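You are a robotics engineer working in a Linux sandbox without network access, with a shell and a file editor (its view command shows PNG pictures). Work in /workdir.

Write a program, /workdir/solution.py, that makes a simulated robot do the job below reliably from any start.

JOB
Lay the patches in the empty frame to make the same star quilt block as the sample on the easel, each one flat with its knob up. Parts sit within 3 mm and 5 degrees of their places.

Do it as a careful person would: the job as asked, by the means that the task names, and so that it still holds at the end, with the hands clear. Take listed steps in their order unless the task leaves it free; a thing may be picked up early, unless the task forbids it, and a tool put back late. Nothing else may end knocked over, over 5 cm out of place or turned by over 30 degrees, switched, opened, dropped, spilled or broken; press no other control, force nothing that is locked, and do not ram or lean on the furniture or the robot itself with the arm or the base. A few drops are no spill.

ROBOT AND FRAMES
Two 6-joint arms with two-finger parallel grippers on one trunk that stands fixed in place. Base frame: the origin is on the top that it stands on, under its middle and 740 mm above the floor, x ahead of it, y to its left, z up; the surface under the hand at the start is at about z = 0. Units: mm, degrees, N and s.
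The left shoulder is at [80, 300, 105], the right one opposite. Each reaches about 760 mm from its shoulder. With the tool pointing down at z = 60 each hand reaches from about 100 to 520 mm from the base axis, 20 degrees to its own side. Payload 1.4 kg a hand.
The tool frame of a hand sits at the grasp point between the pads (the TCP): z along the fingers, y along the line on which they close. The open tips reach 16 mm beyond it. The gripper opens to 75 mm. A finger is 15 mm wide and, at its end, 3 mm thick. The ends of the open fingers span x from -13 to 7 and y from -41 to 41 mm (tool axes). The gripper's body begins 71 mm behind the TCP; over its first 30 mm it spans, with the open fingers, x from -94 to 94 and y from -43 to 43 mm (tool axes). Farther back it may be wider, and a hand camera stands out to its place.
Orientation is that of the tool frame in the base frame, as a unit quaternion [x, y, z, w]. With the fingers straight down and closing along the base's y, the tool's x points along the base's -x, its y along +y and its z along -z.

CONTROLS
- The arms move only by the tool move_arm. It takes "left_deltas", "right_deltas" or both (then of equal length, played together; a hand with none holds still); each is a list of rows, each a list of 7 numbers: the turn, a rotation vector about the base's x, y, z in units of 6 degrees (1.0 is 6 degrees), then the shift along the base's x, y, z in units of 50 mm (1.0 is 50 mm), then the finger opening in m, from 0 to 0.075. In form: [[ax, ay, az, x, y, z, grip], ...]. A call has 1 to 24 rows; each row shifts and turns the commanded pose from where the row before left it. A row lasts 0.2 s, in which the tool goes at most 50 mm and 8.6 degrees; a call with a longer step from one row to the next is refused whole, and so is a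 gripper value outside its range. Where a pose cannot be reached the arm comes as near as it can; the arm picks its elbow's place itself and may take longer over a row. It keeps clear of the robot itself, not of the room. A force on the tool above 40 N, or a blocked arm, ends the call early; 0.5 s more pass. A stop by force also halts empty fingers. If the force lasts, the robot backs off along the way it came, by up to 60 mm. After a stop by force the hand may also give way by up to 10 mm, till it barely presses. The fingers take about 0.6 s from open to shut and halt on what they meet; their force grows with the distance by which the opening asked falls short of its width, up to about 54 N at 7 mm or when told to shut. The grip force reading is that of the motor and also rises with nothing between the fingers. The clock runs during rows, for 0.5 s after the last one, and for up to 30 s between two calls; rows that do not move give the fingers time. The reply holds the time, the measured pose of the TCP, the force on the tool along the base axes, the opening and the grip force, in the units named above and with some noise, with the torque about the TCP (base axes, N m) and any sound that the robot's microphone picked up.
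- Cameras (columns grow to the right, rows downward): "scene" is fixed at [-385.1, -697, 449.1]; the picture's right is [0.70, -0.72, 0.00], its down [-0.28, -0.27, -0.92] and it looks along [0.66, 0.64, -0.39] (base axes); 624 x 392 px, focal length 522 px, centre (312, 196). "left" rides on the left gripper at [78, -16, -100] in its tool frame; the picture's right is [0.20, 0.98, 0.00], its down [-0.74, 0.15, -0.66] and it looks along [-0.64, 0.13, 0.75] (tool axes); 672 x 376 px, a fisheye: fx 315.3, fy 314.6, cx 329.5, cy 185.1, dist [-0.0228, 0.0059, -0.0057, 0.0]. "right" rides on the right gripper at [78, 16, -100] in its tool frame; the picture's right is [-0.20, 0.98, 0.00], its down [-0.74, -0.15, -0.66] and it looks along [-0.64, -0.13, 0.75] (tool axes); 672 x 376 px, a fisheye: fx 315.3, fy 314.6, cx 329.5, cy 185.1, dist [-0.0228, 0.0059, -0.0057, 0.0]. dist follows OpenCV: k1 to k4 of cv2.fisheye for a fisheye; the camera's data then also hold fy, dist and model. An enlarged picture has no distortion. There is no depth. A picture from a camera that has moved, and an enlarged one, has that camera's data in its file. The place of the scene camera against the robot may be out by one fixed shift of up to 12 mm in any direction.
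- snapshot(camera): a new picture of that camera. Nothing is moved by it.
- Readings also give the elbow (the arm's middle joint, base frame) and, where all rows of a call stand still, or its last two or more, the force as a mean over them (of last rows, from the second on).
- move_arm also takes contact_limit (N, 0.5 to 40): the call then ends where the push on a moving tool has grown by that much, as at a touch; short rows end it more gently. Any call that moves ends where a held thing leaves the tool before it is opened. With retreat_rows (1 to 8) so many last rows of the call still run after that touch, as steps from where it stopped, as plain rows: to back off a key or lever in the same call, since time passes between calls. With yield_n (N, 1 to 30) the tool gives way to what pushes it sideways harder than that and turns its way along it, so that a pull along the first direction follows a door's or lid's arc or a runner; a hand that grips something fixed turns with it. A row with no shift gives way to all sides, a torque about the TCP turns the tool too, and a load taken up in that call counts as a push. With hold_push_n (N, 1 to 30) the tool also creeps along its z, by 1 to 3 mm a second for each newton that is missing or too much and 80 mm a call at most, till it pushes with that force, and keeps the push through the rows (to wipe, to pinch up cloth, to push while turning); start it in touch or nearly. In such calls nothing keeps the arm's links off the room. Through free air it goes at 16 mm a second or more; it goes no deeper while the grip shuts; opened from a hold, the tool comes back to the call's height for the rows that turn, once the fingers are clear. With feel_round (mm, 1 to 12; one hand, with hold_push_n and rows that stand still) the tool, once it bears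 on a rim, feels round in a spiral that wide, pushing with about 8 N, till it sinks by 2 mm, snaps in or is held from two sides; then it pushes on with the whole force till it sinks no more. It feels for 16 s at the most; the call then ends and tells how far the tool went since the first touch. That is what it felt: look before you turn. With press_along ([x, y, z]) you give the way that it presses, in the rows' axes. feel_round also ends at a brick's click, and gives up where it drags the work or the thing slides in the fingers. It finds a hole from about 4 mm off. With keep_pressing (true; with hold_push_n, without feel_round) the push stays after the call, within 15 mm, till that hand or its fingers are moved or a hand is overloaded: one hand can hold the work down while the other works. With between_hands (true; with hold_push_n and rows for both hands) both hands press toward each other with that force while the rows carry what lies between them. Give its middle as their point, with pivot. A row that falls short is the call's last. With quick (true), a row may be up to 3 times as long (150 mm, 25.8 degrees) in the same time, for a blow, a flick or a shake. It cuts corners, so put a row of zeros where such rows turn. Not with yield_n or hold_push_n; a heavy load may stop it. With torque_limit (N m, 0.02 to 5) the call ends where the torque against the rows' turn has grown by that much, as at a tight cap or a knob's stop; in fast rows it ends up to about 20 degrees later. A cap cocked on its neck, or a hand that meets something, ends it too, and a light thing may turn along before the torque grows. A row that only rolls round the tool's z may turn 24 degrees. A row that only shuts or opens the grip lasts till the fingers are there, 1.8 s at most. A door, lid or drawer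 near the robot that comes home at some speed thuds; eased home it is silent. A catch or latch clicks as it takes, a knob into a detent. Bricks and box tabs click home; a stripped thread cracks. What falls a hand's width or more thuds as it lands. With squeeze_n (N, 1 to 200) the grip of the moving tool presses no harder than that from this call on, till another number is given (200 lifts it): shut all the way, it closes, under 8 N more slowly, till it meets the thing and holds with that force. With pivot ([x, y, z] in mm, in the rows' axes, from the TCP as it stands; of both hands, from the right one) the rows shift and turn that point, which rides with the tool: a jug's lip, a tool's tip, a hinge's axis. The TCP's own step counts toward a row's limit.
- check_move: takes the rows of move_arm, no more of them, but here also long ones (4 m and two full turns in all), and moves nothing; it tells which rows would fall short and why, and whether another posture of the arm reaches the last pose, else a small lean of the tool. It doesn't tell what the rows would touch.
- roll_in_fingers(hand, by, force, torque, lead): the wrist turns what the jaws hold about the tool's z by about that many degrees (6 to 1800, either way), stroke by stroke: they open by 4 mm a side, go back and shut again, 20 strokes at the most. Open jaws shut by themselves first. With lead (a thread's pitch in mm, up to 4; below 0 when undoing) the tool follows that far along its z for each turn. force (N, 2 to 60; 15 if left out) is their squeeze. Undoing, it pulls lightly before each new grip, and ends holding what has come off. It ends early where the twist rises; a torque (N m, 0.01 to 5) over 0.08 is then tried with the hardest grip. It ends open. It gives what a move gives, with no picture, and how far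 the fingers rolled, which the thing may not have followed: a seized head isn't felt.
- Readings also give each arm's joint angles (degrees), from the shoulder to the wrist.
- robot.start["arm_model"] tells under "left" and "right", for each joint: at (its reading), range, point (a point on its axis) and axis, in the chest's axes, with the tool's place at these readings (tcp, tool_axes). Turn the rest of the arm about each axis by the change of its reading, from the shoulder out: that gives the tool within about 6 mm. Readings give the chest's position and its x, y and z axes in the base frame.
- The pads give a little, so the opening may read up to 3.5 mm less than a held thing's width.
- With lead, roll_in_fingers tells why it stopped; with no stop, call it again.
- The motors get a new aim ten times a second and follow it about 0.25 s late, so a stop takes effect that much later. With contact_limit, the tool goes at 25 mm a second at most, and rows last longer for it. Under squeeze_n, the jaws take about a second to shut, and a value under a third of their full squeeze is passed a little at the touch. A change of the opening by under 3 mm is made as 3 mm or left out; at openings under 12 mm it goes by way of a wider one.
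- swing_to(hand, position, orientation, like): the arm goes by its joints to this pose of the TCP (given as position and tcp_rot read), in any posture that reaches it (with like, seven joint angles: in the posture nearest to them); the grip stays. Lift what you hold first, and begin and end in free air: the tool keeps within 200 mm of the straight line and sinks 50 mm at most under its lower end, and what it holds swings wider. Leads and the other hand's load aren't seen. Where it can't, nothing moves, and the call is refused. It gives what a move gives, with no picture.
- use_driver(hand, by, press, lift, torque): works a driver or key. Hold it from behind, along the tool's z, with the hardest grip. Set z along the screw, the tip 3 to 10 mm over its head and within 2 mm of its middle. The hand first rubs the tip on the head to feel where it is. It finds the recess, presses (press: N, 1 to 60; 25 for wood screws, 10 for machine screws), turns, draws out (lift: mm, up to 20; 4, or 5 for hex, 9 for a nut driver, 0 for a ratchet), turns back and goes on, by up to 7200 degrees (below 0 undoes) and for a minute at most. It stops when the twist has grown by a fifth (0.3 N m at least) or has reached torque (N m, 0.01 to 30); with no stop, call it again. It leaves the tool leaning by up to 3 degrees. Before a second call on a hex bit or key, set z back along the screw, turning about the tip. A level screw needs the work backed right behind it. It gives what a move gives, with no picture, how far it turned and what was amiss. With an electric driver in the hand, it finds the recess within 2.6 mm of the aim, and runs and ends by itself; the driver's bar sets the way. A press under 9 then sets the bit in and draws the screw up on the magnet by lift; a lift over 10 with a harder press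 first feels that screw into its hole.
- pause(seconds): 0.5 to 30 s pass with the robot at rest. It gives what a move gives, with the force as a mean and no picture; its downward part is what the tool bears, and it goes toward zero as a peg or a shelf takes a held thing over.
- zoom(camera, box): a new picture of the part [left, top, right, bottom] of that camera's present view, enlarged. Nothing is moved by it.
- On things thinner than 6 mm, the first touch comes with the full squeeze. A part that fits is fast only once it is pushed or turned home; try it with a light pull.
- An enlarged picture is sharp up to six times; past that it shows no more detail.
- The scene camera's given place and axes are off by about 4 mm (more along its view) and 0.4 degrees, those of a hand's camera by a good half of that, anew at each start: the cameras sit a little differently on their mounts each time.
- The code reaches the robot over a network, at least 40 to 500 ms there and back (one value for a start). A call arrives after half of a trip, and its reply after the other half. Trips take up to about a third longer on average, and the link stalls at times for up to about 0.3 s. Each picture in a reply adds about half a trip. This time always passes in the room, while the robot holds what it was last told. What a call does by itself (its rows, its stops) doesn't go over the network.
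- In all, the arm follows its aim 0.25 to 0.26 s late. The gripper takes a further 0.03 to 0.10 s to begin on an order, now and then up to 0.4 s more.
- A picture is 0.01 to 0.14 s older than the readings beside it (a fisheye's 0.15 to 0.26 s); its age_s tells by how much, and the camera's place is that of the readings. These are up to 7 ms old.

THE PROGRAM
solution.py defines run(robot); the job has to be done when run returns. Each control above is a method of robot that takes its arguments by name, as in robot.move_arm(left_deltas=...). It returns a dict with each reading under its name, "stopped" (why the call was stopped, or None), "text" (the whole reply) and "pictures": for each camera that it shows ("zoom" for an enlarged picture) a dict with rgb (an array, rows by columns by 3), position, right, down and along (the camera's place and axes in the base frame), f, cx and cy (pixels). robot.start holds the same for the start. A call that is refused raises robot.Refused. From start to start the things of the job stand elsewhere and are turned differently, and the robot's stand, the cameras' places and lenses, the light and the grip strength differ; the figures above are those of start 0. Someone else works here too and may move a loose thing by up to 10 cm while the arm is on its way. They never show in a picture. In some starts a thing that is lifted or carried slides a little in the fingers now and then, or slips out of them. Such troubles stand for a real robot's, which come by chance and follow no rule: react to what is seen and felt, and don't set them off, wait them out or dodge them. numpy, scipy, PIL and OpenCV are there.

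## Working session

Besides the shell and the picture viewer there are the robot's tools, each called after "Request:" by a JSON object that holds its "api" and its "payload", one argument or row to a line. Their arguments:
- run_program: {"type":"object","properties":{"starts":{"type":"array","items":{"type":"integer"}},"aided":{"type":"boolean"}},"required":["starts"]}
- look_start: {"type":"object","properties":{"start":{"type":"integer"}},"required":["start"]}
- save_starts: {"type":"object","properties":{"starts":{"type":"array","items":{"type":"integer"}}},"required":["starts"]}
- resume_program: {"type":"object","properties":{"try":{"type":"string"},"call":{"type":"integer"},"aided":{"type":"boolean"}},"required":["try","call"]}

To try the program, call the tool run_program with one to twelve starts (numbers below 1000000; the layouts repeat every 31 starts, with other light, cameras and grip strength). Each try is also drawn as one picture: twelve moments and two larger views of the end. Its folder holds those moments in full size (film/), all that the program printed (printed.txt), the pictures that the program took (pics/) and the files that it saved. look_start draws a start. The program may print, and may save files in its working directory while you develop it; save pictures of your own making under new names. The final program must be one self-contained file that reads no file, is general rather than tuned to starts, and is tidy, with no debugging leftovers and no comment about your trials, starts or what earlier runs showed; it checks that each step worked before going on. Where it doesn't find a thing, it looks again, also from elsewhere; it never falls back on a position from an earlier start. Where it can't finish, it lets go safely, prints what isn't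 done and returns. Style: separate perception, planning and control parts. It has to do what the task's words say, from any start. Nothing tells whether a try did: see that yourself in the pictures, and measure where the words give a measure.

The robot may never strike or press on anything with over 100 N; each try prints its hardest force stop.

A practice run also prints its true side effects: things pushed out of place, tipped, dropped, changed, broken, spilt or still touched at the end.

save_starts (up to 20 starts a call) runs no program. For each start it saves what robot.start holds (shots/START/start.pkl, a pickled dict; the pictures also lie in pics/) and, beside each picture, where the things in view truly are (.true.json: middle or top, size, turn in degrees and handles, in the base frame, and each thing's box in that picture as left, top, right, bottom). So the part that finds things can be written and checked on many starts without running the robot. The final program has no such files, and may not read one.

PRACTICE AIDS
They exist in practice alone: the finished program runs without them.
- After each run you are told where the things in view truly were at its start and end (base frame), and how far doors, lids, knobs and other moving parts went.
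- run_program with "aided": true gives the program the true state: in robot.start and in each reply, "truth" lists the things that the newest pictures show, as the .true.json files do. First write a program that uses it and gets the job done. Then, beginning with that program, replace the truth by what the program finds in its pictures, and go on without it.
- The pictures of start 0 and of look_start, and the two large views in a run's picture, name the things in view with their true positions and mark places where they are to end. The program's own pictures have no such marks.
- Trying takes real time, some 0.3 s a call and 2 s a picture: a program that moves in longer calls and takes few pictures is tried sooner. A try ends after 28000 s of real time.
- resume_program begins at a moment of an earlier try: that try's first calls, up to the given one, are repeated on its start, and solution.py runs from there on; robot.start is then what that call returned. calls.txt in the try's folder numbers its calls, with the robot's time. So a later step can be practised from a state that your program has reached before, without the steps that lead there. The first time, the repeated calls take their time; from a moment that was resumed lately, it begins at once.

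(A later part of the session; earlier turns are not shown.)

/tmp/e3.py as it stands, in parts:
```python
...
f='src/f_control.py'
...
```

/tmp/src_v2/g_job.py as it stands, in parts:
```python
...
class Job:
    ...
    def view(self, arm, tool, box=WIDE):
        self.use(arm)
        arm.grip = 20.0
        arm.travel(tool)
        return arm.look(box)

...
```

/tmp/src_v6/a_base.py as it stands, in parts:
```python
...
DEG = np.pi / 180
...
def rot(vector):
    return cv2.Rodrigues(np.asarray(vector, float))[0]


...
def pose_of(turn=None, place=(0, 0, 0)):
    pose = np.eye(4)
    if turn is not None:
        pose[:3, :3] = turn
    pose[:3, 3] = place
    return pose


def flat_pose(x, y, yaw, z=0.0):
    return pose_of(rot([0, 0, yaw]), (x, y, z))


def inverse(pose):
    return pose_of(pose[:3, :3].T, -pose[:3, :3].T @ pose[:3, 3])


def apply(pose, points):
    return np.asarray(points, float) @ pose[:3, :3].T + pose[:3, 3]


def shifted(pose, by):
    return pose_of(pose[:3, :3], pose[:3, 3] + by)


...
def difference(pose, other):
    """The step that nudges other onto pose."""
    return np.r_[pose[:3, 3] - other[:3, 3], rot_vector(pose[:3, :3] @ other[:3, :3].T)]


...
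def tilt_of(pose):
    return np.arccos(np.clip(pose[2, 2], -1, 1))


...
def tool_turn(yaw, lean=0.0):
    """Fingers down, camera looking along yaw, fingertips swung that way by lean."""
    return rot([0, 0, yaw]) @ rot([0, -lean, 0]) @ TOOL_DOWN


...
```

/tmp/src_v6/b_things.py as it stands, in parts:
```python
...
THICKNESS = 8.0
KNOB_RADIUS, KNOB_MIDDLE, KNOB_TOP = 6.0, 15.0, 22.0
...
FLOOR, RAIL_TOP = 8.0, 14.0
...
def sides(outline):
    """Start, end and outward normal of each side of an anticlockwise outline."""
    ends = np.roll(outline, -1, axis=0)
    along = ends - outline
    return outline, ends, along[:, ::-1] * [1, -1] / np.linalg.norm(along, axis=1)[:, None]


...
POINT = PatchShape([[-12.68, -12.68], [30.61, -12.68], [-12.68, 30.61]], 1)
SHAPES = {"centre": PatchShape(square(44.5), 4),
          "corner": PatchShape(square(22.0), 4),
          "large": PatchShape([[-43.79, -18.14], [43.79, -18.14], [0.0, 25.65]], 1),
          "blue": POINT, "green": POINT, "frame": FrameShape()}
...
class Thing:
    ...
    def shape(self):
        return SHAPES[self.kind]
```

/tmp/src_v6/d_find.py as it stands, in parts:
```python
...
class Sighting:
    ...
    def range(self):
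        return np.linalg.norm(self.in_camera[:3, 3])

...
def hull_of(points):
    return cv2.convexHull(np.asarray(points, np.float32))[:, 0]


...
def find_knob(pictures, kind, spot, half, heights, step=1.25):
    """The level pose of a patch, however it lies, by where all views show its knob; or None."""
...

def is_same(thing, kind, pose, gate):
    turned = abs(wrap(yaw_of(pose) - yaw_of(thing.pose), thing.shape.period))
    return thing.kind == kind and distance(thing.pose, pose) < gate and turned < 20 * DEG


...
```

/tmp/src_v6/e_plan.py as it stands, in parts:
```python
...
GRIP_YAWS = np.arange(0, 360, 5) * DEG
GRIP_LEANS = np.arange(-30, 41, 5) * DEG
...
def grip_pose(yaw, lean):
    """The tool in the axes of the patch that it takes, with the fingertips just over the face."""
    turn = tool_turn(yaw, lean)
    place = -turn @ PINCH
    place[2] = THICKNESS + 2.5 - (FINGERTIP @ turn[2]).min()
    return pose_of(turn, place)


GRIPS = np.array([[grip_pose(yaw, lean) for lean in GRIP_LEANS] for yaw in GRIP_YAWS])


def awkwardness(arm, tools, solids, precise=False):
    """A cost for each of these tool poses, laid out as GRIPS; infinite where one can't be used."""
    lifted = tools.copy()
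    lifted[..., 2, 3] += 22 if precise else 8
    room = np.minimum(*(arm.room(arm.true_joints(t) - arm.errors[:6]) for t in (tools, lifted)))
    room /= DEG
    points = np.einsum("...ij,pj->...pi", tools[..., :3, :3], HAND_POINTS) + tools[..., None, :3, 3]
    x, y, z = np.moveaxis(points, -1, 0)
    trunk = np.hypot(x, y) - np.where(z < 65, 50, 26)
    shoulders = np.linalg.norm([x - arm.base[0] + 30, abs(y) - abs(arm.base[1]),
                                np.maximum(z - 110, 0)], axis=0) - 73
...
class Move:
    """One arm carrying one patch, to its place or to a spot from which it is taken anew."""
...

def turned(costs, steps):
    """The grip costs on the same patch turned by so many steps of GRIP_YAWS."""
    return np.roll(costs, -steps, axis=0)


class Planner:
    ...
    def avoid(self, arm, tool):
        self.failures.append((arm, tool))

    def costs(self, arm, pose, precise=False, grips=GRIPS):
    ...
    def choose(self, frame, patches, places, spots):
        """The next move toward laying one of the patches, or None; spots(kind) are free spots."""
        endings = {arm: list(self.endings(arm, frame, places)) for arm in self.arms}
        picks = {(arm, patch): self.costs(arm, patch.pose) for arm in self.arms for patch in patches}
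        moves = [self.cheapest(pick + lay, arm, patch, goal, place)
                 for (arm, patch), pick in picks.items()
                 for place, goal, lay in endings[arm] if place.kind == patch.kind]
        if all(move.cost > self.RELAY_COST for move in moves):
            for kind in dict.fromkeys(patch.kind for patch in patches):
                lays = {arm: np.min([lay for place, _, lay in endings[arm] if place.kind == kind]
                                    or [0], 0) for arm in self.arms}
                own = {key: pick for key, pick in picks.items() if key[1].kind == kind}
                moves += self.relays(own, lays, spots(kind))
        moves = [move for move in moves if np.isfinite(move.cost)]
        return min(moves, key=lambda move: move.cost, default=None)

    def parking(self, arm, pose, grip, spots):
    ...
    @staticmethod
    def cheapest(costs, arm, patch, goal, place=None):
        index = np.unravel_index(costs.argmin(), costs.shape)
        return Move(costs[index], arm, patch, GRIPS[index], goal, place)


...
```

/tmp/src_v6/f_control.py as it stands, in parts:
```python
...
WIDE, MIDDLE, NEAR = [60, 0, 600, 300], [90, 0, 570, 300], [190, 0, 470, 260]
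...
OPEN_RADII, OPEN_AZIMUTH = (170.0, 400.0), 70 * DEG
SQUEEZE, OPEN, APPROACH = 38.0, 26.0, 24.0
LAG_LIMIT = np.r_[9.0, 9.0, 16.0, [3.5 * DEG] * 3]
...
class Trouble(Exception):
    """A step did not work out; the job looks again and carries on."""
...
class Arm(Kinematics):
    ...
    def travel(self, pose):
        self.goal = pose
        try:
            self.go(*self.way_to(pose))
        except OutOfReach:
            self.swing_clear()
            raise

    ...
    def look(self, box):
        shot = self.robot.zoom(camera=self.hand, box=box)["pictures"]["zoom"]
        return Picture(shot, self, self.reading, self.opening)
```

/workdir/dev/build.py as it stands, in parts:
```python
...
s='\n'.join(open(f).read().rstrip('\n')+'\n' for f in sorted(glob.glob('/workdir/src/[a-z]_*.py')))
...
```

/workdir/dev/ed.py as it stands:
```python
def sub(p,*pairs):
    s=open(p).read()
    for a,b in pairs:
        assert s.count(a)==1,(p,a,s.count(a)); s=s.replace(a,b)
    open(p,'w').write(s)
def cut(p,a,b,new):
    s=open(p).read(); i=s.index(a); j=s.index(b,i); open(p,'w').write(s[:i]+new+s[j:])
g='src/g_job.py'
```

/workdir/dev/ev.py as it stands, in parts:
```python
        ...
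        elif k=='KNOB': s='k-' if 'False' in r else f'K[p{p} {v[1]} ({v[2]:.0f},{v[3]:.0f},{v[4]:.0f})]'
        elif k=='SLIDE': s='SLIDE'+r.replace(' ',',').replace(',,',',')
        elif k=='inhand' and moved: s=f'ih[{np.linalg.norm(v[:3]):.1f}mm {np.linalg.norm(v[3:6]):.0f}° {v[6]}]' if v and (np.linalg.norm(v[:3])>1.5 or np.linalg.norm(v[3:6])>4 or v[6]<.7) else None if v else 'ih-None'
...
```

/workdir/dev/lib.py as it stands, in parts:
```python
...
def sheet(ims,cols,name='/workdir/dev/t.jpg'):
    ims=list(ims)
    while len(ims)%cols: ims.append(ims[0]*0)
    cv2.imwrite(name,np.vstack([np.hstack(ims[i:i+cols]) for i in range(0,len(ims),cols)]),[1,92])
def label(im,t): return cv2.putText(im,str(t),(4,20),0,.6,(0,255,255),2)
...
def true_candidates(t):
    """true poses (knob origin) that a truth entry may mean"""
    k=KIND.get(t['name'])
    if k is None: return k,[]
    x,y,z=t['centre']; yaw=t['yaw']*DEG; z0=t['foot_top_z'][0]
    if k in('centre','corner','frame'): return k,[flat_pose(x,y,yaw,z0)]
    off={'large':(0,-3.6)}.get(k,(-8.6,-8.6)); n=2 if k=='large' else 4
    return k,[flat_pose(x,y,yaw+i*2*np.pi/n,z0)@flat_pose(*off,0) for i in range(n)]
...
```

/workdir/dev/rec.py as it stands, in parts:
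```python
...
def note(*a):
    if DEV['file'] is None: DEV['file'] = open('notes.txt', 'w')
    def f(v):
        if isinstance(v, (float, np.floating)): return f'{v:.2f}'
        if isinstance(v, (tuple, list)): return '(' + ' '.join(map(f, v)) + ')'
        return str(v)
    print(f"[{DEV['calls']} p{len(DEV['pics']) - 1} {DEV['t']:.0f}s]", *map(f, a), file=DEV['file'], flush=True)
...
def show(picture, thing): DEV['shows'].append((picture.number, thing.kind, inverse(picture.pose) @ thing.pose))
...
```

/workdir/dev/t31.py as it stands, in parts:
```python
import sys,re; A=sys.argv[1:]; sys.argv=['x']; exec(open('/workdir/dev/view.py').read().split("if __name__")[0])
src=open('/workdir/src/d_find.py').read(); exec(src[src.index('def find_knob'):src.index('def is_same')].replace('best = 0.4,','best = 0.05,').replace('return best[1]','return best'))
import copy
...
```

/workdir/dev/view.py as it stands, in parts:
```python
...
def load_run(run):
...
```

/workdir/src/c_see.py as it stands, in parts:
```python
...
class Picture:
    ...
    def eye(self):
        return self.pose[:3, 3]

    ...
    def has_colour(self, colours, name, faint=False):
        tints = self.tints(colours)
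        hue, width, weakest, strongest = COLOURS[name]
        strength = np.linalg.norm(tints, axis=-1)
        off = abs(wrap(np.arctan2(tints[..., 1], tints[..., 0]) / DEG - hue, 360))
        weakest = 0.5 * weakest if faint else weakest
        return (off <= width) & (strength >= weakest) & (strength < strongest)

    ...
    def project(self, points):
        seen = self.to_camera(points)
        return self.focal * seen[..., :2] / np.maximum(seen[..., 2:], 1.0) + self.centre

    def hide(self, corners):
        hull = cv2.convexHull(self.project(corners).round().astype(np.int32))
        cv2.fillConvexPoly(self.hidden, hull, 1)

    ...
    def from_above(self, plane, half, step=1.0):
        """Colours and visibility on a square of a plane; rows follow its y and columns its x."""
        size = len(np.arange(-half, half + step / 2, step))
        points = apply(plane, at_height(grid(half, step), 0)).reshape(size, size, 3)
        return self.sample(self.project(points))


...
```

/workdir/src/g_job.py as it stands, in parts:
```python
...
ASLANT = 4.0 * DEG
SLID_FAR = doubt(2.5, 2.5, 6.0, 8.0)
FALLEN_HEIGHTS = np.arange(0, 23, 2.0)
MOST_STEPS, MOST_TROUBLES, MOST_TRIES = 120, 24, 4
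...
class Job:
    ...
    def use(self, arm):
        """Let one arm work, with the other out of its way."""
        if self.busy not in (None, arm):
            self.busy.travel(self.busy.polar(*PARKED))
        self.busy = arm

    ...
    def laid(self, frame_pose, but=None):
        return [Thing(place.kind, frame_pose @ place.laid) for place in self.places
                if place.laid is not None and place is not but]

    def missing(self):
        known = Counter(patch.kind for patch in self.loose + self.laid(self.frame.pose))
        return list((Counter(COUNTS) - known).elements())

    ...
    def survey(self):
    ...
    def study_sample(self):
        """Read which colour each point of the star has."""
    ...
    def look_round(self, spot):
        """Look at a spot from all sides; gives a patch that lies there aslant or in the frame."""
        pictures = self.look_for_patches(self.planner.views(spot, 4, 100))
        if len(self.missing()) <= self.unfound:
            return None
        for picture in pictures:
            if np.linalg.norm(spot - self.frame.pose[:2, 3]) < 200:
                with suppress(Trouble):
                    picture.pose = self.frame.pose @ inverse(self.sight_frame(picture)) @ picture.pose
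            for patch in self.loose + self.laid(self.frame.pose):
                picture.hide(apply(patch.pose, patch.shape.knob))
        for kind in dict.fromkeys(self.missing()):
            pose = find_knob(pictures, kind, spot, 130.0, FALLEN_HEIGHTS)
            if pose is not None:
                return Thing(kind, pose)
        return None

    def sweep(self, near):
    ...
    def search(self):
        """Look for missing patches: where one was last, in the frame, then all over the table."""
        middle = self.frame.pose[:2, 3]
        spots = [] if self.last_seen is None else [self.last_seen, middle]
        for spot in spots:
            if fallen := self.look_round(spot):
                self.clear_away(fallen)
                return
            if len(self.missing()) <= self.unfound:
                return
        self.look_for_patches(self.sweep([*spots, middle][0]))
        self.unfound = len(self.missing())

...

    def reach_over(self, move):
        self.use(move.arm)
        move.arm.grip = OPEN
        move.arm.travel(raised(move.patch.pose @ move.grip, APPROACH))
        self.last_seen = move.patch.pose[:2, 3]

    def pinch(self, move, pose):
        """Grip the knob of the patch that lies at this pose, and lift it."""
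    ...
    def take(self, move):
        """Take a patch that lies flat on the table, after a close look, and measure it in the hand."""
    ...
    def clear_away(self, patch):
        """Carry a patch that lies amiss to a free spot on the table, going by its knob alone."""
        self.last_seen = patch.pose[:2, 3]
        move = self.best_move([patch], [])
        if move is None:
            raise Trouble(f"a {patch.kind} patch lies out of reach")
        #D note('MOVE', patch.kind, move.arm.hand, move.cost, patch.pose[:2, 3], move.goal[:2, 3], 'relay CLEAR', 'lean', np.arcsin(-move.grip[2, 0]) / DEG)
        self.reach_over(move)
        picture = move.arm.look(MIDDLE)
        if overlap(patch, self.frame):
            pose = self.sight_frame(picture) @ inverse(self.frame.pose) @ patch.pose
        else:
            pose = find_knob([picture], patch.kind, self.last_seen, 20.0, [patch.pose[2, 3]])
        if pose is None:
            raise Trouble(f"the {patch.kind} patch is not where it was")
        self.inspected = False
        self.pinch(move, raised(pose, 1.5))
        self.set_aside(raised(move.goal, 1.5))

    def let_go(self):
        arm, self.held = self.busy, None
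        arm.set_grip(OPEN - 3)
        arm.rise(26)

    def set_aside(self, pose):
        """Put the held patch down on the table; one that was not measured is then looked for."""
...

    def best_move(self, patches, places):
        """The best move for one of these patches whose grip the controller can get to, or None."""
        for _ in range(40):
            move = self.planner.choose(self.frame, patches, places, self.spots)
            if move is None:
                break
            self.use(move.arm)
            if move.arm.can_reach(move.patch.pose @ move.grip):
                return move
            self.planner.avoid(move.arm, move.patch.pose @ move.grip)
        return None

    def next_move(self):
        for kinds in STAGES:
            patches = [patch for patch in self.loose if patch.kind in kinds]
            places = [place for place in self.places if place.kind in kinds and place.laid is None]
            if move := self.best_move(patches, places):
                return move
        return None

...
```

```bash
cd /workdir; export OMP_NUM_THREADS=1 OPENBLAS_NUM_THREADS=1; python3 dev/ev.py '025_start10[05]'; for r in 025_start100 025_start105; do grep -n -B8 -A3 "TROUBLE.*held thing" runs/$r/notes.txt | grep -v "^[0-9]*-[a-z]" | cut -c1-170; done
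```

```text
== 025_start100
46/p20 corL(141,28) blocked 
100/p36 corR(313,-402) T:right arm stopped: stopped in row  sx4 K[p42 0.78 (236,-118,6)] 
123/p42 corR* CLEAR(236,-118) s 
335/p96 cenL(451,354) T:left arm stopped: stopped in row 9 s 
490/p139 greR(176,-286) NRx3 
570/p158 greL(186,191) INSPECT
== 025_start105
95/p34 corR(316,-345) T:right arm stopped: stopped in row  sx4 K[p40 0.79 (236,-66,8)] 
119/p40 corR* CLEAR(236,-66) s 
484/p144 greR(149,-364) INSPECT
152:[110 p38 265s] TROUBLE the right arm stopped: stopped in row 3 (right hand): the held thing left the tool; the commanded pose is now the measured one
153-[111 p38 266s] send right 4 [-1.9 -1.3 -1.7 -0.2  0.1 -0.3] 0.00 None ()
154-[112 p38 268s] send right 3 [-2.  -1.  -0.3 -0.1 -0.2 -0.2] 23.20 None ()
155-[113 p38 270s] send right 6 [-0.9 -1.8 -0.8 -0.1 -0.  -0.3] 23.20 None ()
--
568:[343 p98 715s] TROUBLE the left arm stopped: stopped in row 9 (left hand): the held thing left the tool; the commanded pose is now the measured one
569-[344 p98 716s] send left 4 [ 1.2  0.3  2.9 -0.1 -0.6 -0.3] 0.00 None ()
570-[345 p98 718s] send left 3 [ 1.7  0.3  2.4 -0.1 -0.7 -0.3] 23.20 None ()
571-[346 p98 720s] send left 6 [ 2.  -0.6 -1.2  0.1  0.2 -0.4] 23.20 None ()
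146:[105 p36 259s] TROUBLE the right arm stopped: stopped in row 7 (right hand): the held thing left the tool; the commanded pose is now the measured one
147-[106 p36 261s] send right 4 [ 0.9 -1.  -1.2 -0.1  0.1 -0.1] 0.00 None ()
148-[107 p36 262s] send right 3 [ 1.  -0.6  0.3  0.1 -0.2 -0.1] 23.20 None ()
149-[108 p36 264s] send right 6 [ 1.  -1.1 -1.9 -0.1  0.1 -0.1] 23.20 None ()
```

```bash
cd /workdir; export OMP_NUM_THREADS=1 OPENBLAS_NUM_THREADS=1; cat > dev/tv.py <<'EOF'
import sys; sys.argv=['x']; exec(open('/workdir/dev/view.py').read().split("if __name__")[0])
CASES=[('022_start73',118,(490,-202,17)),('024_start49',153,(368,-172,15)),('024_start50',169,(372,-179,17)),('024_start50',174,(401,-177,21)),('024_start55',182,(303,126,17)),('024_start55',191,(308,122,21)),('024_start55',201,(320,132,17)),('022_start34',100,(244,-20,22))]
if __name__=='__main__':
  ims=[]
  for run,p0,c in CASES:
    D,pic=load_run(run)
    for i in range(p0,p0+4):
        P=pic(i); u,v=P.project(np.array(c,float)); r=int(45*P.focal/np.linalg.norm(P.eye-c))
        im=cv2.resize(cv2.getRectSubPix(np.ascontiguousarray(P.rgb[...,::-1]),(2*r,2*r),(u,v)),(190,190),interpolation=cv2.INTER_CUBIC); ims.append(label(im,f'{run[-2:]} {i}'))
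  sheet(ims,8)
EOF
python3 dev/tv.py; python3 dev/ev.py 024_start55 178 215;  python3 dev/ev.py 024_start50 165 195; python3 dev/ev.py 024_start49 148 180
```

```text
== 024_start55
595/p179 bluL(282,160) DROP over(306,81,61) sx4 k- sx4 K[p189 0.51 (301,115,6)] 
634/p189 bluL* CLEAR(301,115) K[p190 0.62 (292,119,6)] T:fingers missed knob sx4 K[p194 0.71 (305,113,6)] 
654/p194 bluL* CLEAR(305,113) T:fingers do not get down beside kno sx4 K[p199 0.67 (310,114,0)] 
676/p199 bluL* CLEAR(310,114) T:left arm does not get to its goal sx4 k- sx4 k- sx7
== 024_start50
535/p166 greR(128,-219) DROP over(241,-238,86) sx4 K[p172 0.77 (357,-179,0)] 
559/p172 greR* CLEAR(357,-179) K[p173 0.87 (354,-178,0)] T:fingers missed knob sx4 K[p177 0.54 (384,-190,6)] 
577/p177 greR* CLEAR(384,-190) T:fingers missed knob sx4 K[p182 0.68 (383,-172,0)] 
597/p182 greR* CLEAR(383,-172) K[p183 0.66 (383,-172,0)] T:fingers do not get down beside kno sx4 K[p187 0.67 (383,-170,4)] 
618/p187 greR* CLEAR(383,-170) k- T:green is not where it was s 
== 024_start49
482/p150 bluR(486,46) DROP way(366,-173,59) sx4 k- sx4 k- sx20
```

View /workdir/dev/t.jpg

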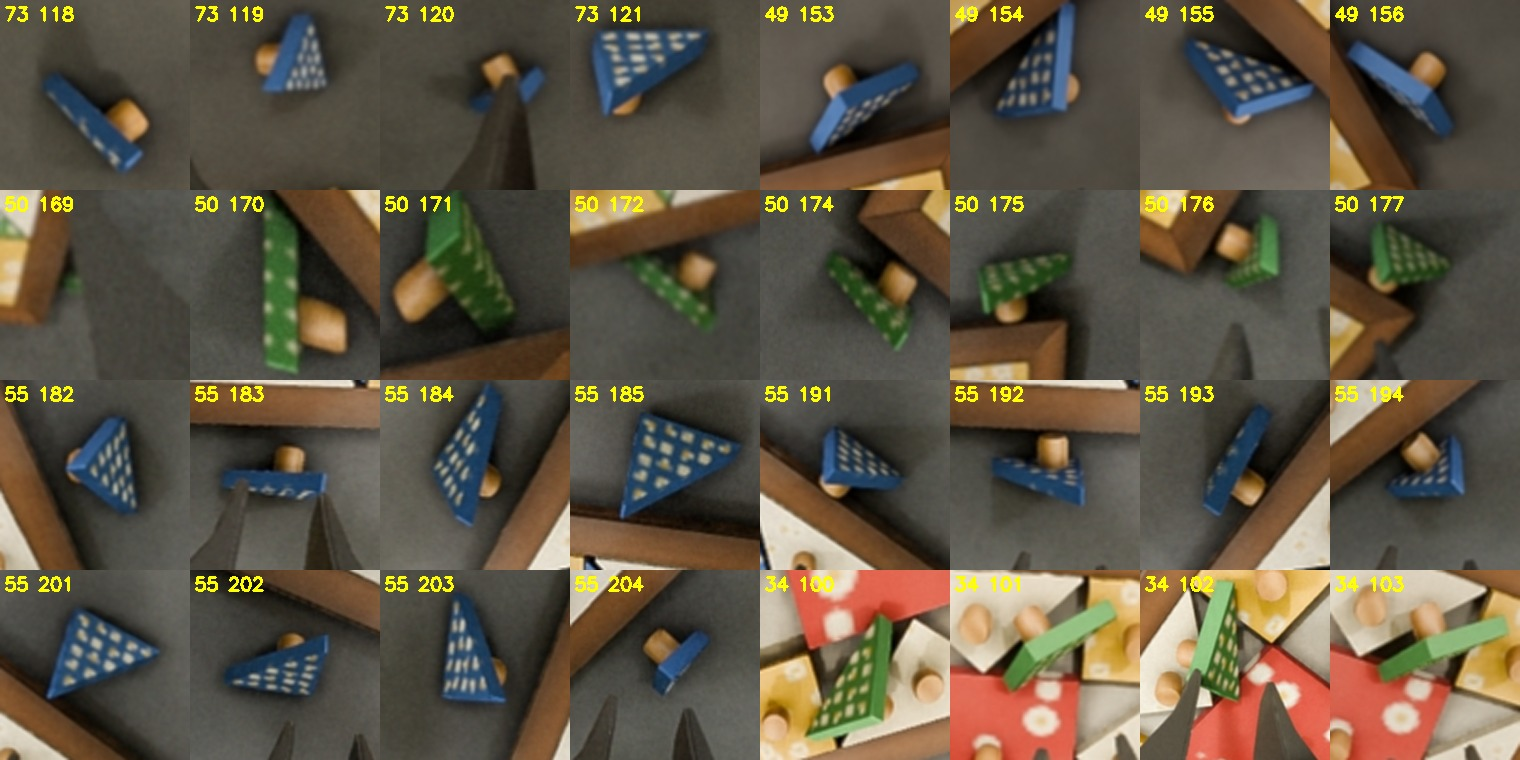

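```bash
cd /workdir; cp -r src /tmp/src_v7; export OMP_NUM_THREADS=1 OPENBLAS_NUM_THREADS=1; python3 - <<'EOF'
exec(open('dev/ed.py').read())
sub('src/d_find.py',('''def is_same(thing, kind, pose, gate):''','''def silhouette(eye, patch, plane, half, step):
    """Where a patch's cloth and its knob cover a square of a level plane, seen from the eye."""
    layers = np.zeros((2, *[int(2 * half / step) + 1] * 2), np.float32)
    for layer, corners in zip(layers, (patch.shape.corners, patch.shape.knob)):
        rays = apply(patch.pose, corners) - eye
        cast = apply(inverse(plane), eye + rays * (plane[2, 3] - eye[2]) / rays[:, 2:])
        cv2.fillConvexPoly(layer, np.int32(16 * hull_of((cast[:, :2] + half) / step)), 1, shift=4)
    front = int(apply(inverse(patch.pose), eye)[2] > THICKNESS)
    layers[1 - front] *= 1 - layers[front]
    return np.dstack(layers)


def match_silhouette(pictures, kind, poses, reach, step=1.0, half=50.0):
    """Which of these poses at one spot, shifted within reach, fits best; and how well, up to 1."""
    plane, views = flat_pose(*poses[0][:2, 3], 0, KNOB_TOP), []
    for picture in pictures:
        colours, shown = picture.from_above(plane, reach + half, step)
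        cloth = cv2.morphologyEx(np.uint8(picture.has_colour(colours, kind, faint=True)),
                                 cv2.MORPH_CLOSE, np.ones([int(3 / step) * 2 + 1] * 2, np.uint8))
        layers = np.dstack([cloth, picture.has_colour(colours, "knob") & (cloth == 0)])
        views.append(np.float32((2.0 * layers - 1) * shown[..., None]))
    fits = []
    for pose in poses:
        drawn = [silhouette(picture.eye, Thing(kind, pose), plane, half, step) for picture in pictures]
        score = sum(cv2.matchTemplate(*pair, cv2.TM_CCORR) for pair in zip(views, drawn))
        _, top, _, place = cv2.minMaxLoc(score)
        fits.append((top, shifted(pose, [*np.array(place) * step - reach, 0]), top / np.sum(drawn)))
    return max(fits, key=lambda found: found[0])[1:]


def find_tipped(pictures, kind, spot, reach):
    """The pose of a star's point that has fallen on its side, or None."""
    poses = [flat_pose(*spot, 0, floor) for floor in (0, FLOOR, FLOOR + THICKNESS)]
    spot = match_silhouette(pictures, kind, poses, reach, 2.5)[0][:2, 3]
    rests = []
    for normal, tilt in itertools.product(sides(POINT.outline)[2], (0, 30, 90, 105, 119)):
        turn = rot([0, tilt * DEG, 0]) @ rot([0, 0, -np.arctan2(normal[1], normal[0])])
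        rests.append(pose_of(turn, (0, 0, -(POINT.corners @ turn[2]).min())))
    poses = [flat_pose(*spot, yaw, floor[2, 3]) @ rest
             for yaw in np.arange(0, 360, 15) * DEG for floor in poses for rest in rests]
    pose, share = match_silhouette(pictures, kind, poses, 30.0, 1.25)
    #D note('TIPPED', kind, share, tilt_of(pose) / DEG, pose[:3, 3]); [show(p, Thing(kind, pose)) for p in pictures]
    return pose if share > 0.45 and tilt_of(pose) > 60 * DEG else None


def is_same(thing, kind, pose, gate):'''))
EOF
cat > dev/tt.py <<'EOF'
exec(open('/workdir/dev/tv.py').read().split("if __name__")[0])
_m=match_silhouette; LAST=[]
def match_silhouette(*a,**k): r=_m(*a,**k); LAST.append(r); return r
ims=[]; rng=np.random.default_rng(0)
for run,p0,c in CASES:
    D,pic=load_run(run); ps=[pic(i) for i in range(p0,p0+4)]; kind='green' if run[-2:] in('50','34') else 'blue'
    for P in ps:
        for t in P.truth:
            k,cs=true_candidates(t)
            if k==kind and t['tilt']<3: P.hide(np.vstack([apply(T,POINT.corners) for T in cs]))
    t0=time.time(); r=find_tipped(ps,kind,np.array(c[:2])+rng.uniform(-70,70,2),130.); T,share=LAST[-1]
    print(run,p0,c,LAST[-2][0][:3,3],T[:3,3],round(tilt_of(T)/DEG),round(share,2),round(time.time()-t0,1))
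    for P in ps:
        im=np.ascontiguousarray(P.rgb[...,::-1])
        for q in (POINT.corners,POINT.knob): cv2.polylines(im,[np.int32(hull_of(P.project(apply(T,q)))*16)],True,(255,0,255),1,cv2.LINE_AA,4)
        u,v=P.project(np.array(c,float)); r=int(45*P.focal/np.linalg.norm(P.eye-c))
        ims.append(label(cv2.resize(cv2.getRectSubPix(im,(2*r,2*r),(u,v)),(190,190),interpolation=cv2.INTER_CUBIC),f'{run[-2:]} {p0}'))
sheet(ims,8)
EOF
python3 dev/tt.py
```

```text
Traceback (most recent call last):
  File "/workdir/dev/tt.py", line 1, in <module>
    exec(open('/workdir/dev/tv.py').read().split("if __name__")[0])
    ~~~~^^^^^^^^^^^^^^^^^^^^^^^^^^^^^^^^^^^^^^^^^^^^^^^^^^^^^^^^^^^
  File "<string>", line 1
    import sys; sys.argv=['x']; exec(open('/workdir/dev/view.py').read().split("
                                                                               ^
SyntaxError: unterminated string literal (detected at line 1)
```

View /workdir/dev/t.jpg

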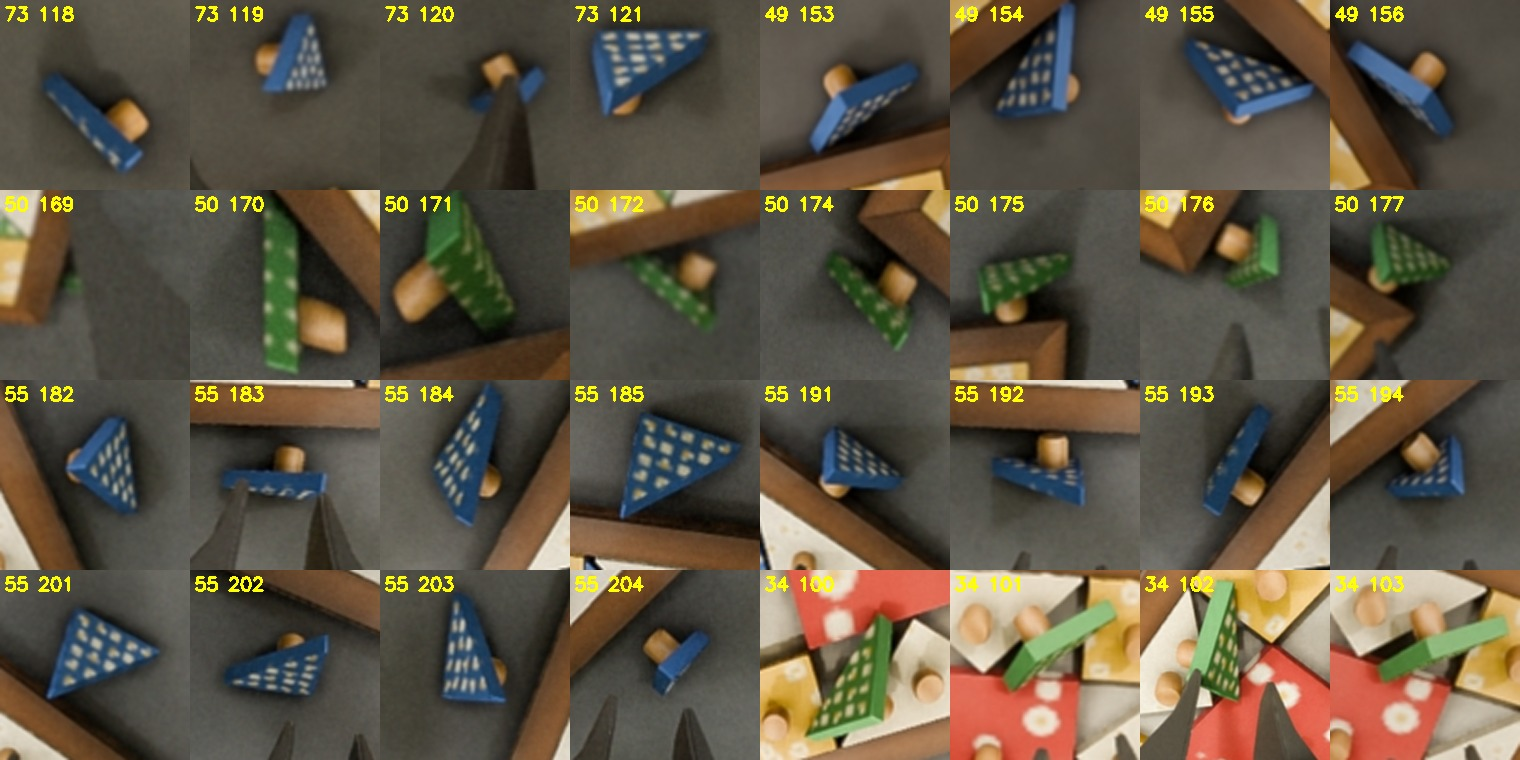

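```bash
cd /workdir; export OMP_NUM_THREADS=1 OPENBLAS_NUM_THREADS=1; sed -i '1s/.*/exec("".join(open("\/workdir\/dev\/tv.py").readlines()[:2]))/' dev/tt.py; python3 dev/tt.py
```

```text
022_start73 118 (490, -202, 17) [ 584.17 -356.73   16.  ] [ 577.92 -345.48   14.34] 30 0.19 7.6
024_start49 153 (368, -172, 15) [ 276.24 -244.69    8.  ] [ 274.99 -245.94    8.  ] 0 0.17 7.6
024_start50 169 (372, -179, 17) [ 330.86 -233.71    8.  ] [ 320.86 -239.96   22.32] 105 0.11 7.8
024_start50 174 (401, -177, 21) [ 335.93 -237.37    0.  ] [ 343.43 -229.87   12.68] 90 0.16 7.6
024_start55 182 (303, 126, 17) [281.61  61.91   8.  ] [275.36  66.91  12.68] 90 0.14 7.7
024_start55 191 (308, 122, 21) [284.72  54.88   8.  ] [274.72  68.63  12.68] 90 0.16 7.5
024_start55 201 (320, 132, 17) [280.04  56.7   16.  ] [282.54  55.45  14.34] 30 0.09 7.4
022_start34 100 (244, -20, 22) [253.65 -45.41   8.  ] [236.15 -16.66  30.97] 119 0.63 7.5
```

View /workdir/dev/t.jpg

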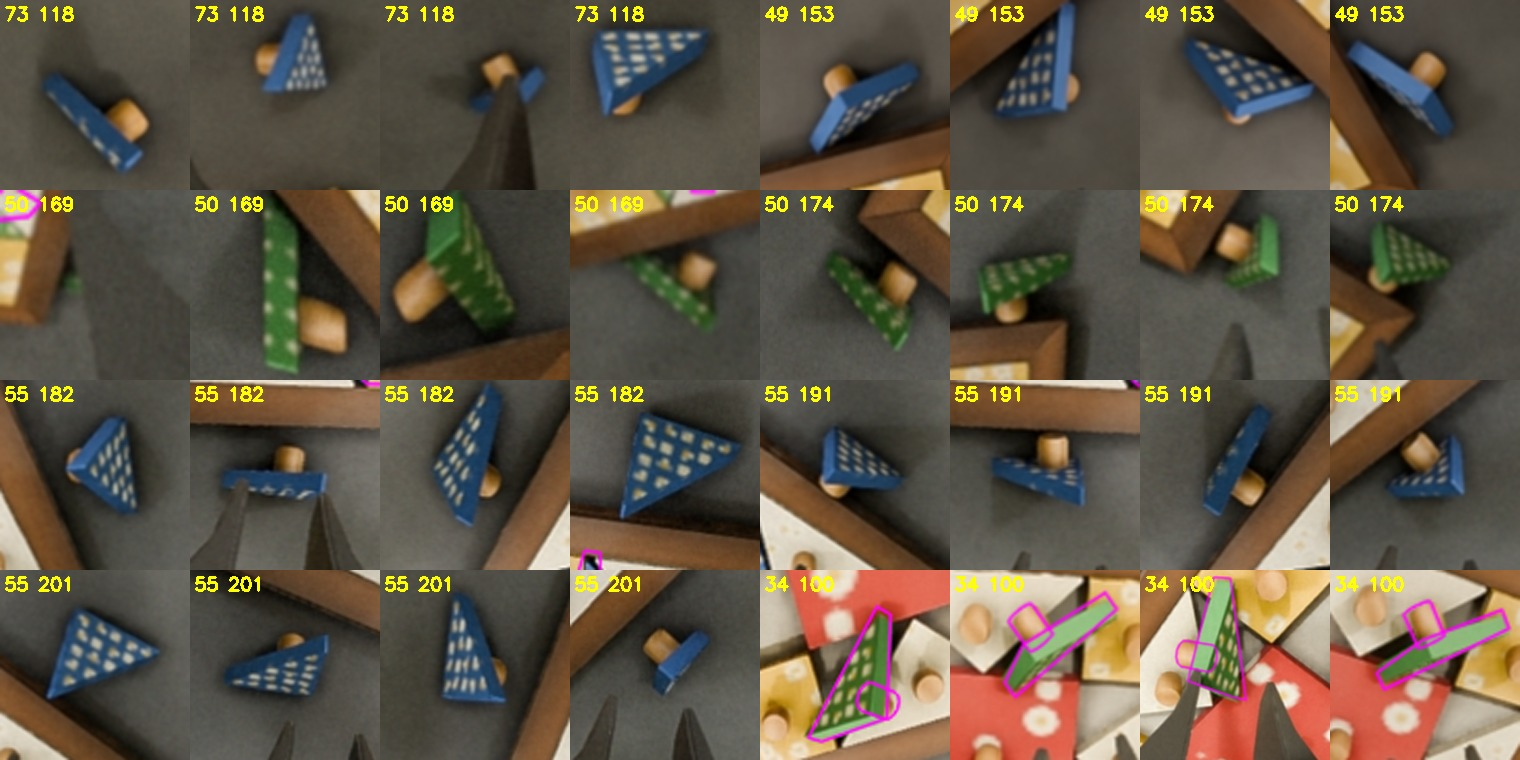

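```bash
cd /workdir; export OMP_NUM_THREADS=1 OPENBLAS_NUM_THREADS=1; python3 - <<'EOF'
exec(open('dev/ed.py').read())
cut('src/d_find.py','def find_tipped(','def is_same(','''def resting_poses():
    """The ways in which a star's point may lie on a level floor, from flat to leaning on its knob."""
    for normal, tilt in itertools.product(sides(POINT.outline)[2], (0, 30, 90, 105, 119)):
        turn = rot([0, tilt * DEG, 0]) @ rot([0, 0, -np.arctan2(normal[1], normal[0])])
        for yaw in np.arange(0, 360, 15) * DEG:
            yield flat_pose(0, 0, yaw, -(POINT.corners @ turn[2]).min()) @ pose_of(turn)


def find_tipped(pictures, kind, spot, half, step=2.0):
    """The pose of a star's point that has fallen on its side, or None."""
    views = [picture.from_above(flat_pose(*spot, 0, KNOB_TOP), half, step) for picture in pictures]
    cloth = sum(np.float32(picture.has_colour(colours, kind) & shown)
                for picture, (colours, shown) in zip(pictures, views))
    spot = spot - half + step * np.array(cv2.minMaxLoc(cv2.GaussianBlur(cloth, (0, 0), 10 / step))[3])
    poses = [shifted(pose, [*spot, floor])
             for pose in resting_poses() for floor in (0, FLOOR, FLOOR + THICKNESS)]
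    pose, share = match_silhouette(pictures, kind, poses, 25.0)
    #D note('TIPPED', kind, share, tilt_of(pose) / DEG, pose[:3, 3]); [show(p, Thing(kind, pose)) for p in pictures]
    return pose if share > 0.4 and tilt_of(pose) > 60 * DEG else None


''')
sub('src/d_find.py',('reach, step=1.0, half=50.0','reach, step=1.25, half=50.0'))
EOF
sed -i 's/LAST\[-2\]\[0\]\[:3,3\],//' dev/tt.py; python3 dev/tt.py
```

```text
022_start73 118 (490, -202, 17) [ 484.67 -183.23   14.97] 119 0.77 6.8
024_start49 153 (368, -172, 15) [ 366.74 -180.19   14.97] 119 0.86 6.8
024_start50 169 (372, -179, 17) [ 372.11 -167.71   14.97] 119 0.55 6.7
024_start50 174 (401, -177, 21) [ 385.93 -170.37   12.68] 90 0.9 6.4
024_start55 182 (303, 126, 17) [303.61 136.41  14.97] 119 0.83 6.7
024_start55 191 (308, 122, 21) [304.97 128.13  12.68] 90 0.86 6.6
024_start55 201 (320, 132, 17) [316.04 138.95  14.97] 119 0.82 6.7
022_start34 100 (244, -20, 22) [236.65 -16.91  30.97] 119 0.69 6.5
```

View /workdir/dev/t.jpg

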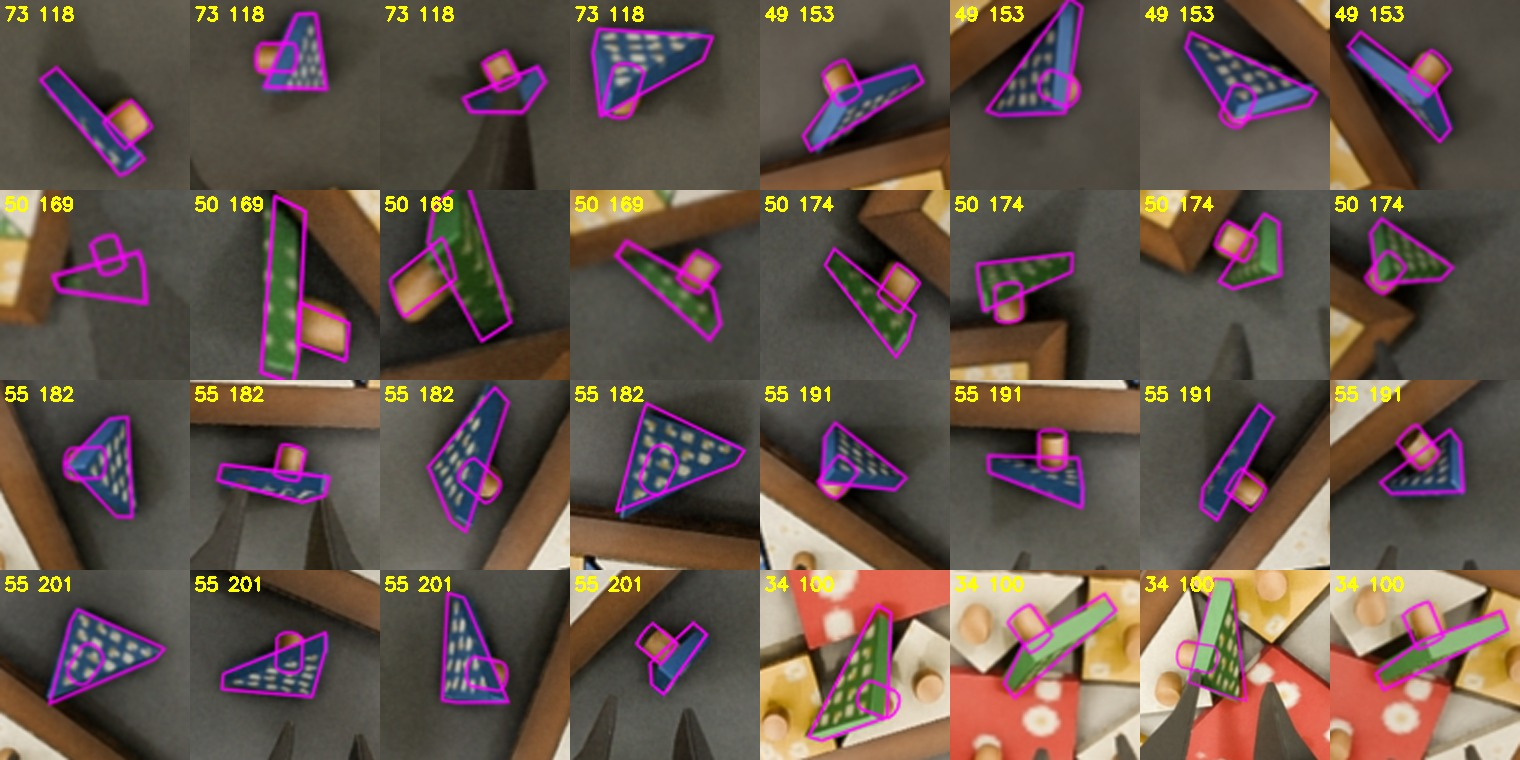

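```bash
cd /workdir; python3 - <<'EOF'
exec(open('dev/ed.py').read())
sub('src/e_plan.py',('''GRIPS = np.array([[grip_pose(yaw, lean) for lean in GRIP_LEANS] for yaw in GRIP_YAWS])
''','''GRIPS = np.array([[grip_pose(yaw, lean) for lean in GRIP_LEANS] for yaw in GRIP_YAWS])
# A point that has fallen on its side is taken by its faces above the knob, and let go leaning back.
CORNER_GRIPS = flat_pose(0, 0, 0, 11.5) @ GRIPS[::len(GRIP_YAWS) // 2]
LEANING_BACK = pose_of(rot([38 * DEG, 0, 0]), (0, 0, 5))


def foot_of(pose):
    """Where a point on its side stands once the fingers set it upright; y is toward its knob."""
    floor, (x, y, z) = apply(pose, POINT.corners)[:, 2].min(), pose[:3, 2]
    middle = apply(pose, [0, 0, THICKNESS / 2])
    place = middle[:2] - np.array([x, y]) * z / (1 - z * z) * (floor + 26 - middle[2])
    return flat_pose(*place, np.arctan2(-x, y), floor)
'''),
('''        moves = [move for move in moves if np.isfinite(move.cost)]
        return min(moves, key=lambda move: move.cost, default=None)
''','''        return best_of(moves)

    def righting(self, patch, spots):
        """The move that tips a point from its foot onto its back at a spot near by, or None."""
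        spots = sorted(spots, key=lambda spot: np.linalg.norm(spot - patch.pose[:2, 3]))[:25]
        goals = [flat_pose(*spot, yaw) @ LEANING_BACK for spot in spots for yaw in GRIP_YAWS[::6]]
        picks = {arm: self.costs(arm, patch.pose, True, CORNER_GRIPS) for arm in self.arms}
        return best_of(self.cheapest(pick + self.costs(arm, goal, grips=CORNER_GRIPS), arm, patch,
                                     goal, grips=CORNER_GRIPS)
                       for arm, pick in picks.items() for goal in goals)
'''),
('''    def cheapest(costs, arm, patch, goal, place=None):
        index = np.unravel_index(costs.argmin(), costs.shape)
        return Move(costs[index], arm, patch, GRIPS[index], goal, place)
''','''    def cheapest(costs, arm, patch, goal, place=None, grips=GRIPS):
        index = np.unravel_index(costs.argmin(), costs.shape)
        return Move(costs[index], arm, patch, grips[index], goal, place)
'''),
('''def turned(costs, steps):''','''def best_of(moves):
    return min((move for move in moves if move.cost < np.inf), key=lambda m: m.cost, default=None)


def turned(costs, steps):'''))
sub('src/f_control.py',('SQUEEZE, OPEN, APPROACH = 38.0, 26.0, 24.0','SQUEEZE, OPEN, WIDE_OPEN, APPROACH = 38.0, 26.0, 42.0, 24.0'))
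sub(g,('''        """Look at a spot from all sides; gives a patch that lies there aslant or in the frame."""''','''        """Look at a spot from all sides; gives a patch that lies there amiss, or None."""'''),
('''        for picture in pictures:
            if np.linalg.norm(spot - self.frame.pose[:2, 3]) < 200:''','''        known = self.loose + self.laid(self.frame.pose)
        for picture in pictures:
            if np.linalg.norm(spot - self.frame.pose[:2, 3]) < 200:'''),
('''            for patch in self.loose + self.laid(self.frame.pose):
                picture.hide(apply(patch.pose, patch.shape.knob))
''','''            for patch in known:
                picture.hide(apply(patch.pose, patch.shape.knob))
'''),
('''            pose = find_knob(pictures, kind, spot, 130.0, FALLEN_HEIGHTS)
            if pose is not None:
                return Thing(kind, pose)
        return None
''','''            poses = [find_knob(pictures, kind, spot, FALLEN_REACH, FALLEN_HEIGHTS)]
            if SHAPES[kind] is POINT and pictures:
                for picture, patch in itertools.product(pictures, known):
                    if patch.kind == kind:
                        picture.hide(apply(patch.pose, POINT.corners))
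                poses.insert(0, find_tipped(pictures, kind, spot, FALLEN_REACH))
            for pose in poses:
                if pose is not None:
                    return Thing(kind, pose)
        return None
'''),
('FALLEN_HEIGHTS = np.arange(0, 23, 2.0)','FALLEN_REACH, FALLEN_HEIGHTS = 130.0, np.arange(0, 23, 2.0)'),
('''                self.clear_away(fallen)
                return
''','''                if tilt_of(fallen.pose) > ASLANT:
                    self.set_right(fallen)
                else:
                    self.clear_away(fallen)
                return
'''),
('''    def reach_over(self, move):
        self.use(move.arm)
        move.arm.grip = OPEN
''','''    def reach_over(self, move, opening=OPEN):
        self.use(move.arm)
        move.arm.grip = opening
'''),
('''        move = self.best_move([patch], [])
''','''        move = self.best_move(self.planner.choose, self.frame, [patch], [], self.spots)
'''),
('''    def let_go(self):''','''    def set_right(self, patch):
        """Carry a point that has fallen on its side to a free spot, and let it fall on its back."""
        standing = Thing(patch.kind, foot_of(patch.pose))
        self.last_seen = standing.pose[:2, 3]
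        move = self.best_move(self.planner.righting, standing, self.spots(patch.kind))
        if move is None:
            raise Trouble(f"a {patch.kind} patch lies out of reach")
        #D note('MOVE', patch.kind, move.arm.hand, move.cost, patch.pose[:2, 3], move.goal[:2, 3], 'relay RIGHT', 'lean', np.arcsin(-move.grip[2, 0]) / DEG)
        self.reach_over(move, WIDE_OPEN)
        picture = move.arm.look(MIDDLE)
        pose, share = match_silhouette([picture], patch.kind, [patch.pose], 10.0)
        #D note('corner', share, difference(pose, patch.pose)[:2]); show(picture, Thing(patch.kind, pose))
        if share < 0.3:
            raise Trouble(f"the {patch.kind} patch is not where it was")
        self.inspected = False
        self.pinch(move, foot_of(pose))
        self.set_aside(move.goal)

    def let_go(self):'''),
('''    def best_move(self, patches, places):
        """The best move for one of these patches whose grip the controller can get to, or None."""
        for _ in range(40):
            move = self.planner.choose(self.frame, patches, places, self.spots)
''','''    def best_move(self, plan, *arguments):
        """The best move of a plan whose grip the controller can get to, or None."""
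        for _ in range(40):
            move = plan(*arguments)
'''),
('''            if move := self.best_move(patches, places):''','''            if move := self.best_move(self.planner.choose, self.frame, patches, places, self.spots):'''))
EOF
cat > dev/x_tip.py <<'EOF'
# practice only: drop points askew again and again, to try the righting
def tip_work(self):
    self.survey(); self.study_sample(); rng = np.random.default_rng(int(self.loose[0].pose[0, 3] * 100) % 1000)
    def attempt(f):
        for _ in range(3):
            try: return f()
            except Trouble as t:
                note('TROUBLE', t); self.planner.avoid(self.busy, self.busy.goal); f = self.recover
    for _ in range(TIP_LAY): attempt(self.step)
    for trial in range(TIP_N):
        pts = [p for p in self.loose if p.shape is POINT]
        if not pts: break
        p = pts[rng.integers(len(pts))]
        move = self.best_move(self.planner.choose, self.frame, [p], [], self.spots)
        if not move: continue
        attempt(lambda: self.take(move))
        if not self.held: continue
        arm = move.arm; spots = [s for s in self.spots(p.kind) if 200 < np.linalg.norm(s - arm.base) < 400 and s[0] > 200]
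        spot = self.frame.pose[:2, 3] + rng.uniform(-70, 70, 2) if TIP_LAY and np.linalg.norm(self.frame.pose[:2, 3] - arm.base) < 420 else spots[rng.integers(len(spots))]
        az = np.arctan2(*(spot - arm.base)[::-1]); a = rng.uniform(0, 6.28)
        tool = pose_of(rot(np.array([np.cos(a), np.sin(a), 0]) * (0.3 if TIP_LAY else 0.7)) @ tool_turn(az + rng.uniform(-1, 1)), (*spot, 90))
        attempt(lambda: arm.travel(tool))
        if not self.held: continue
        self.last_seen = (arm.pose @ self.held.in_tool)[:2, 3]; note('DROP', 'tip', (arm.pose @ self.held.in_tool)[:3, 3]); attempt(self.let_go)
        for k in range(5):
            if len(self.missing()) > self.unfound: attempt(self.search)
        note('RESULT', len(self.missing()), self.unfound); print('trial', trial, 'missing', self.missing())
        self.unfound = len(self.missing())
    self.places = []
Job.work = tip_work
TIP_N, TIP_LAY = 10, 0
EOF
sed -i "s/        elif k=='SLIDE'/        elif k=='TIPPED': s=f'TP[p{p} {v[0]} {v[1]:.0f}° ({v[2]:.0f},{v[3]:.0f},{v[4]:.0f})]'\n        elif k=='corner': s=f'c[{v[0]} {v[1]},{v[2]}]'\n        elif k=='RESULT': s='=> '+r\n        elif k=='SLIDE'/; s/\"\* CLEAR\" if \"CLEAR\" in r else/\"* RIGHT\" if \"RIGHT\" in r else \"* CLEAR\" if \"CLEAR\" in r else/" dev/ev.py; python3 dev/build.py dev dev/x_tip.py
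```

```text
2172 lines
```

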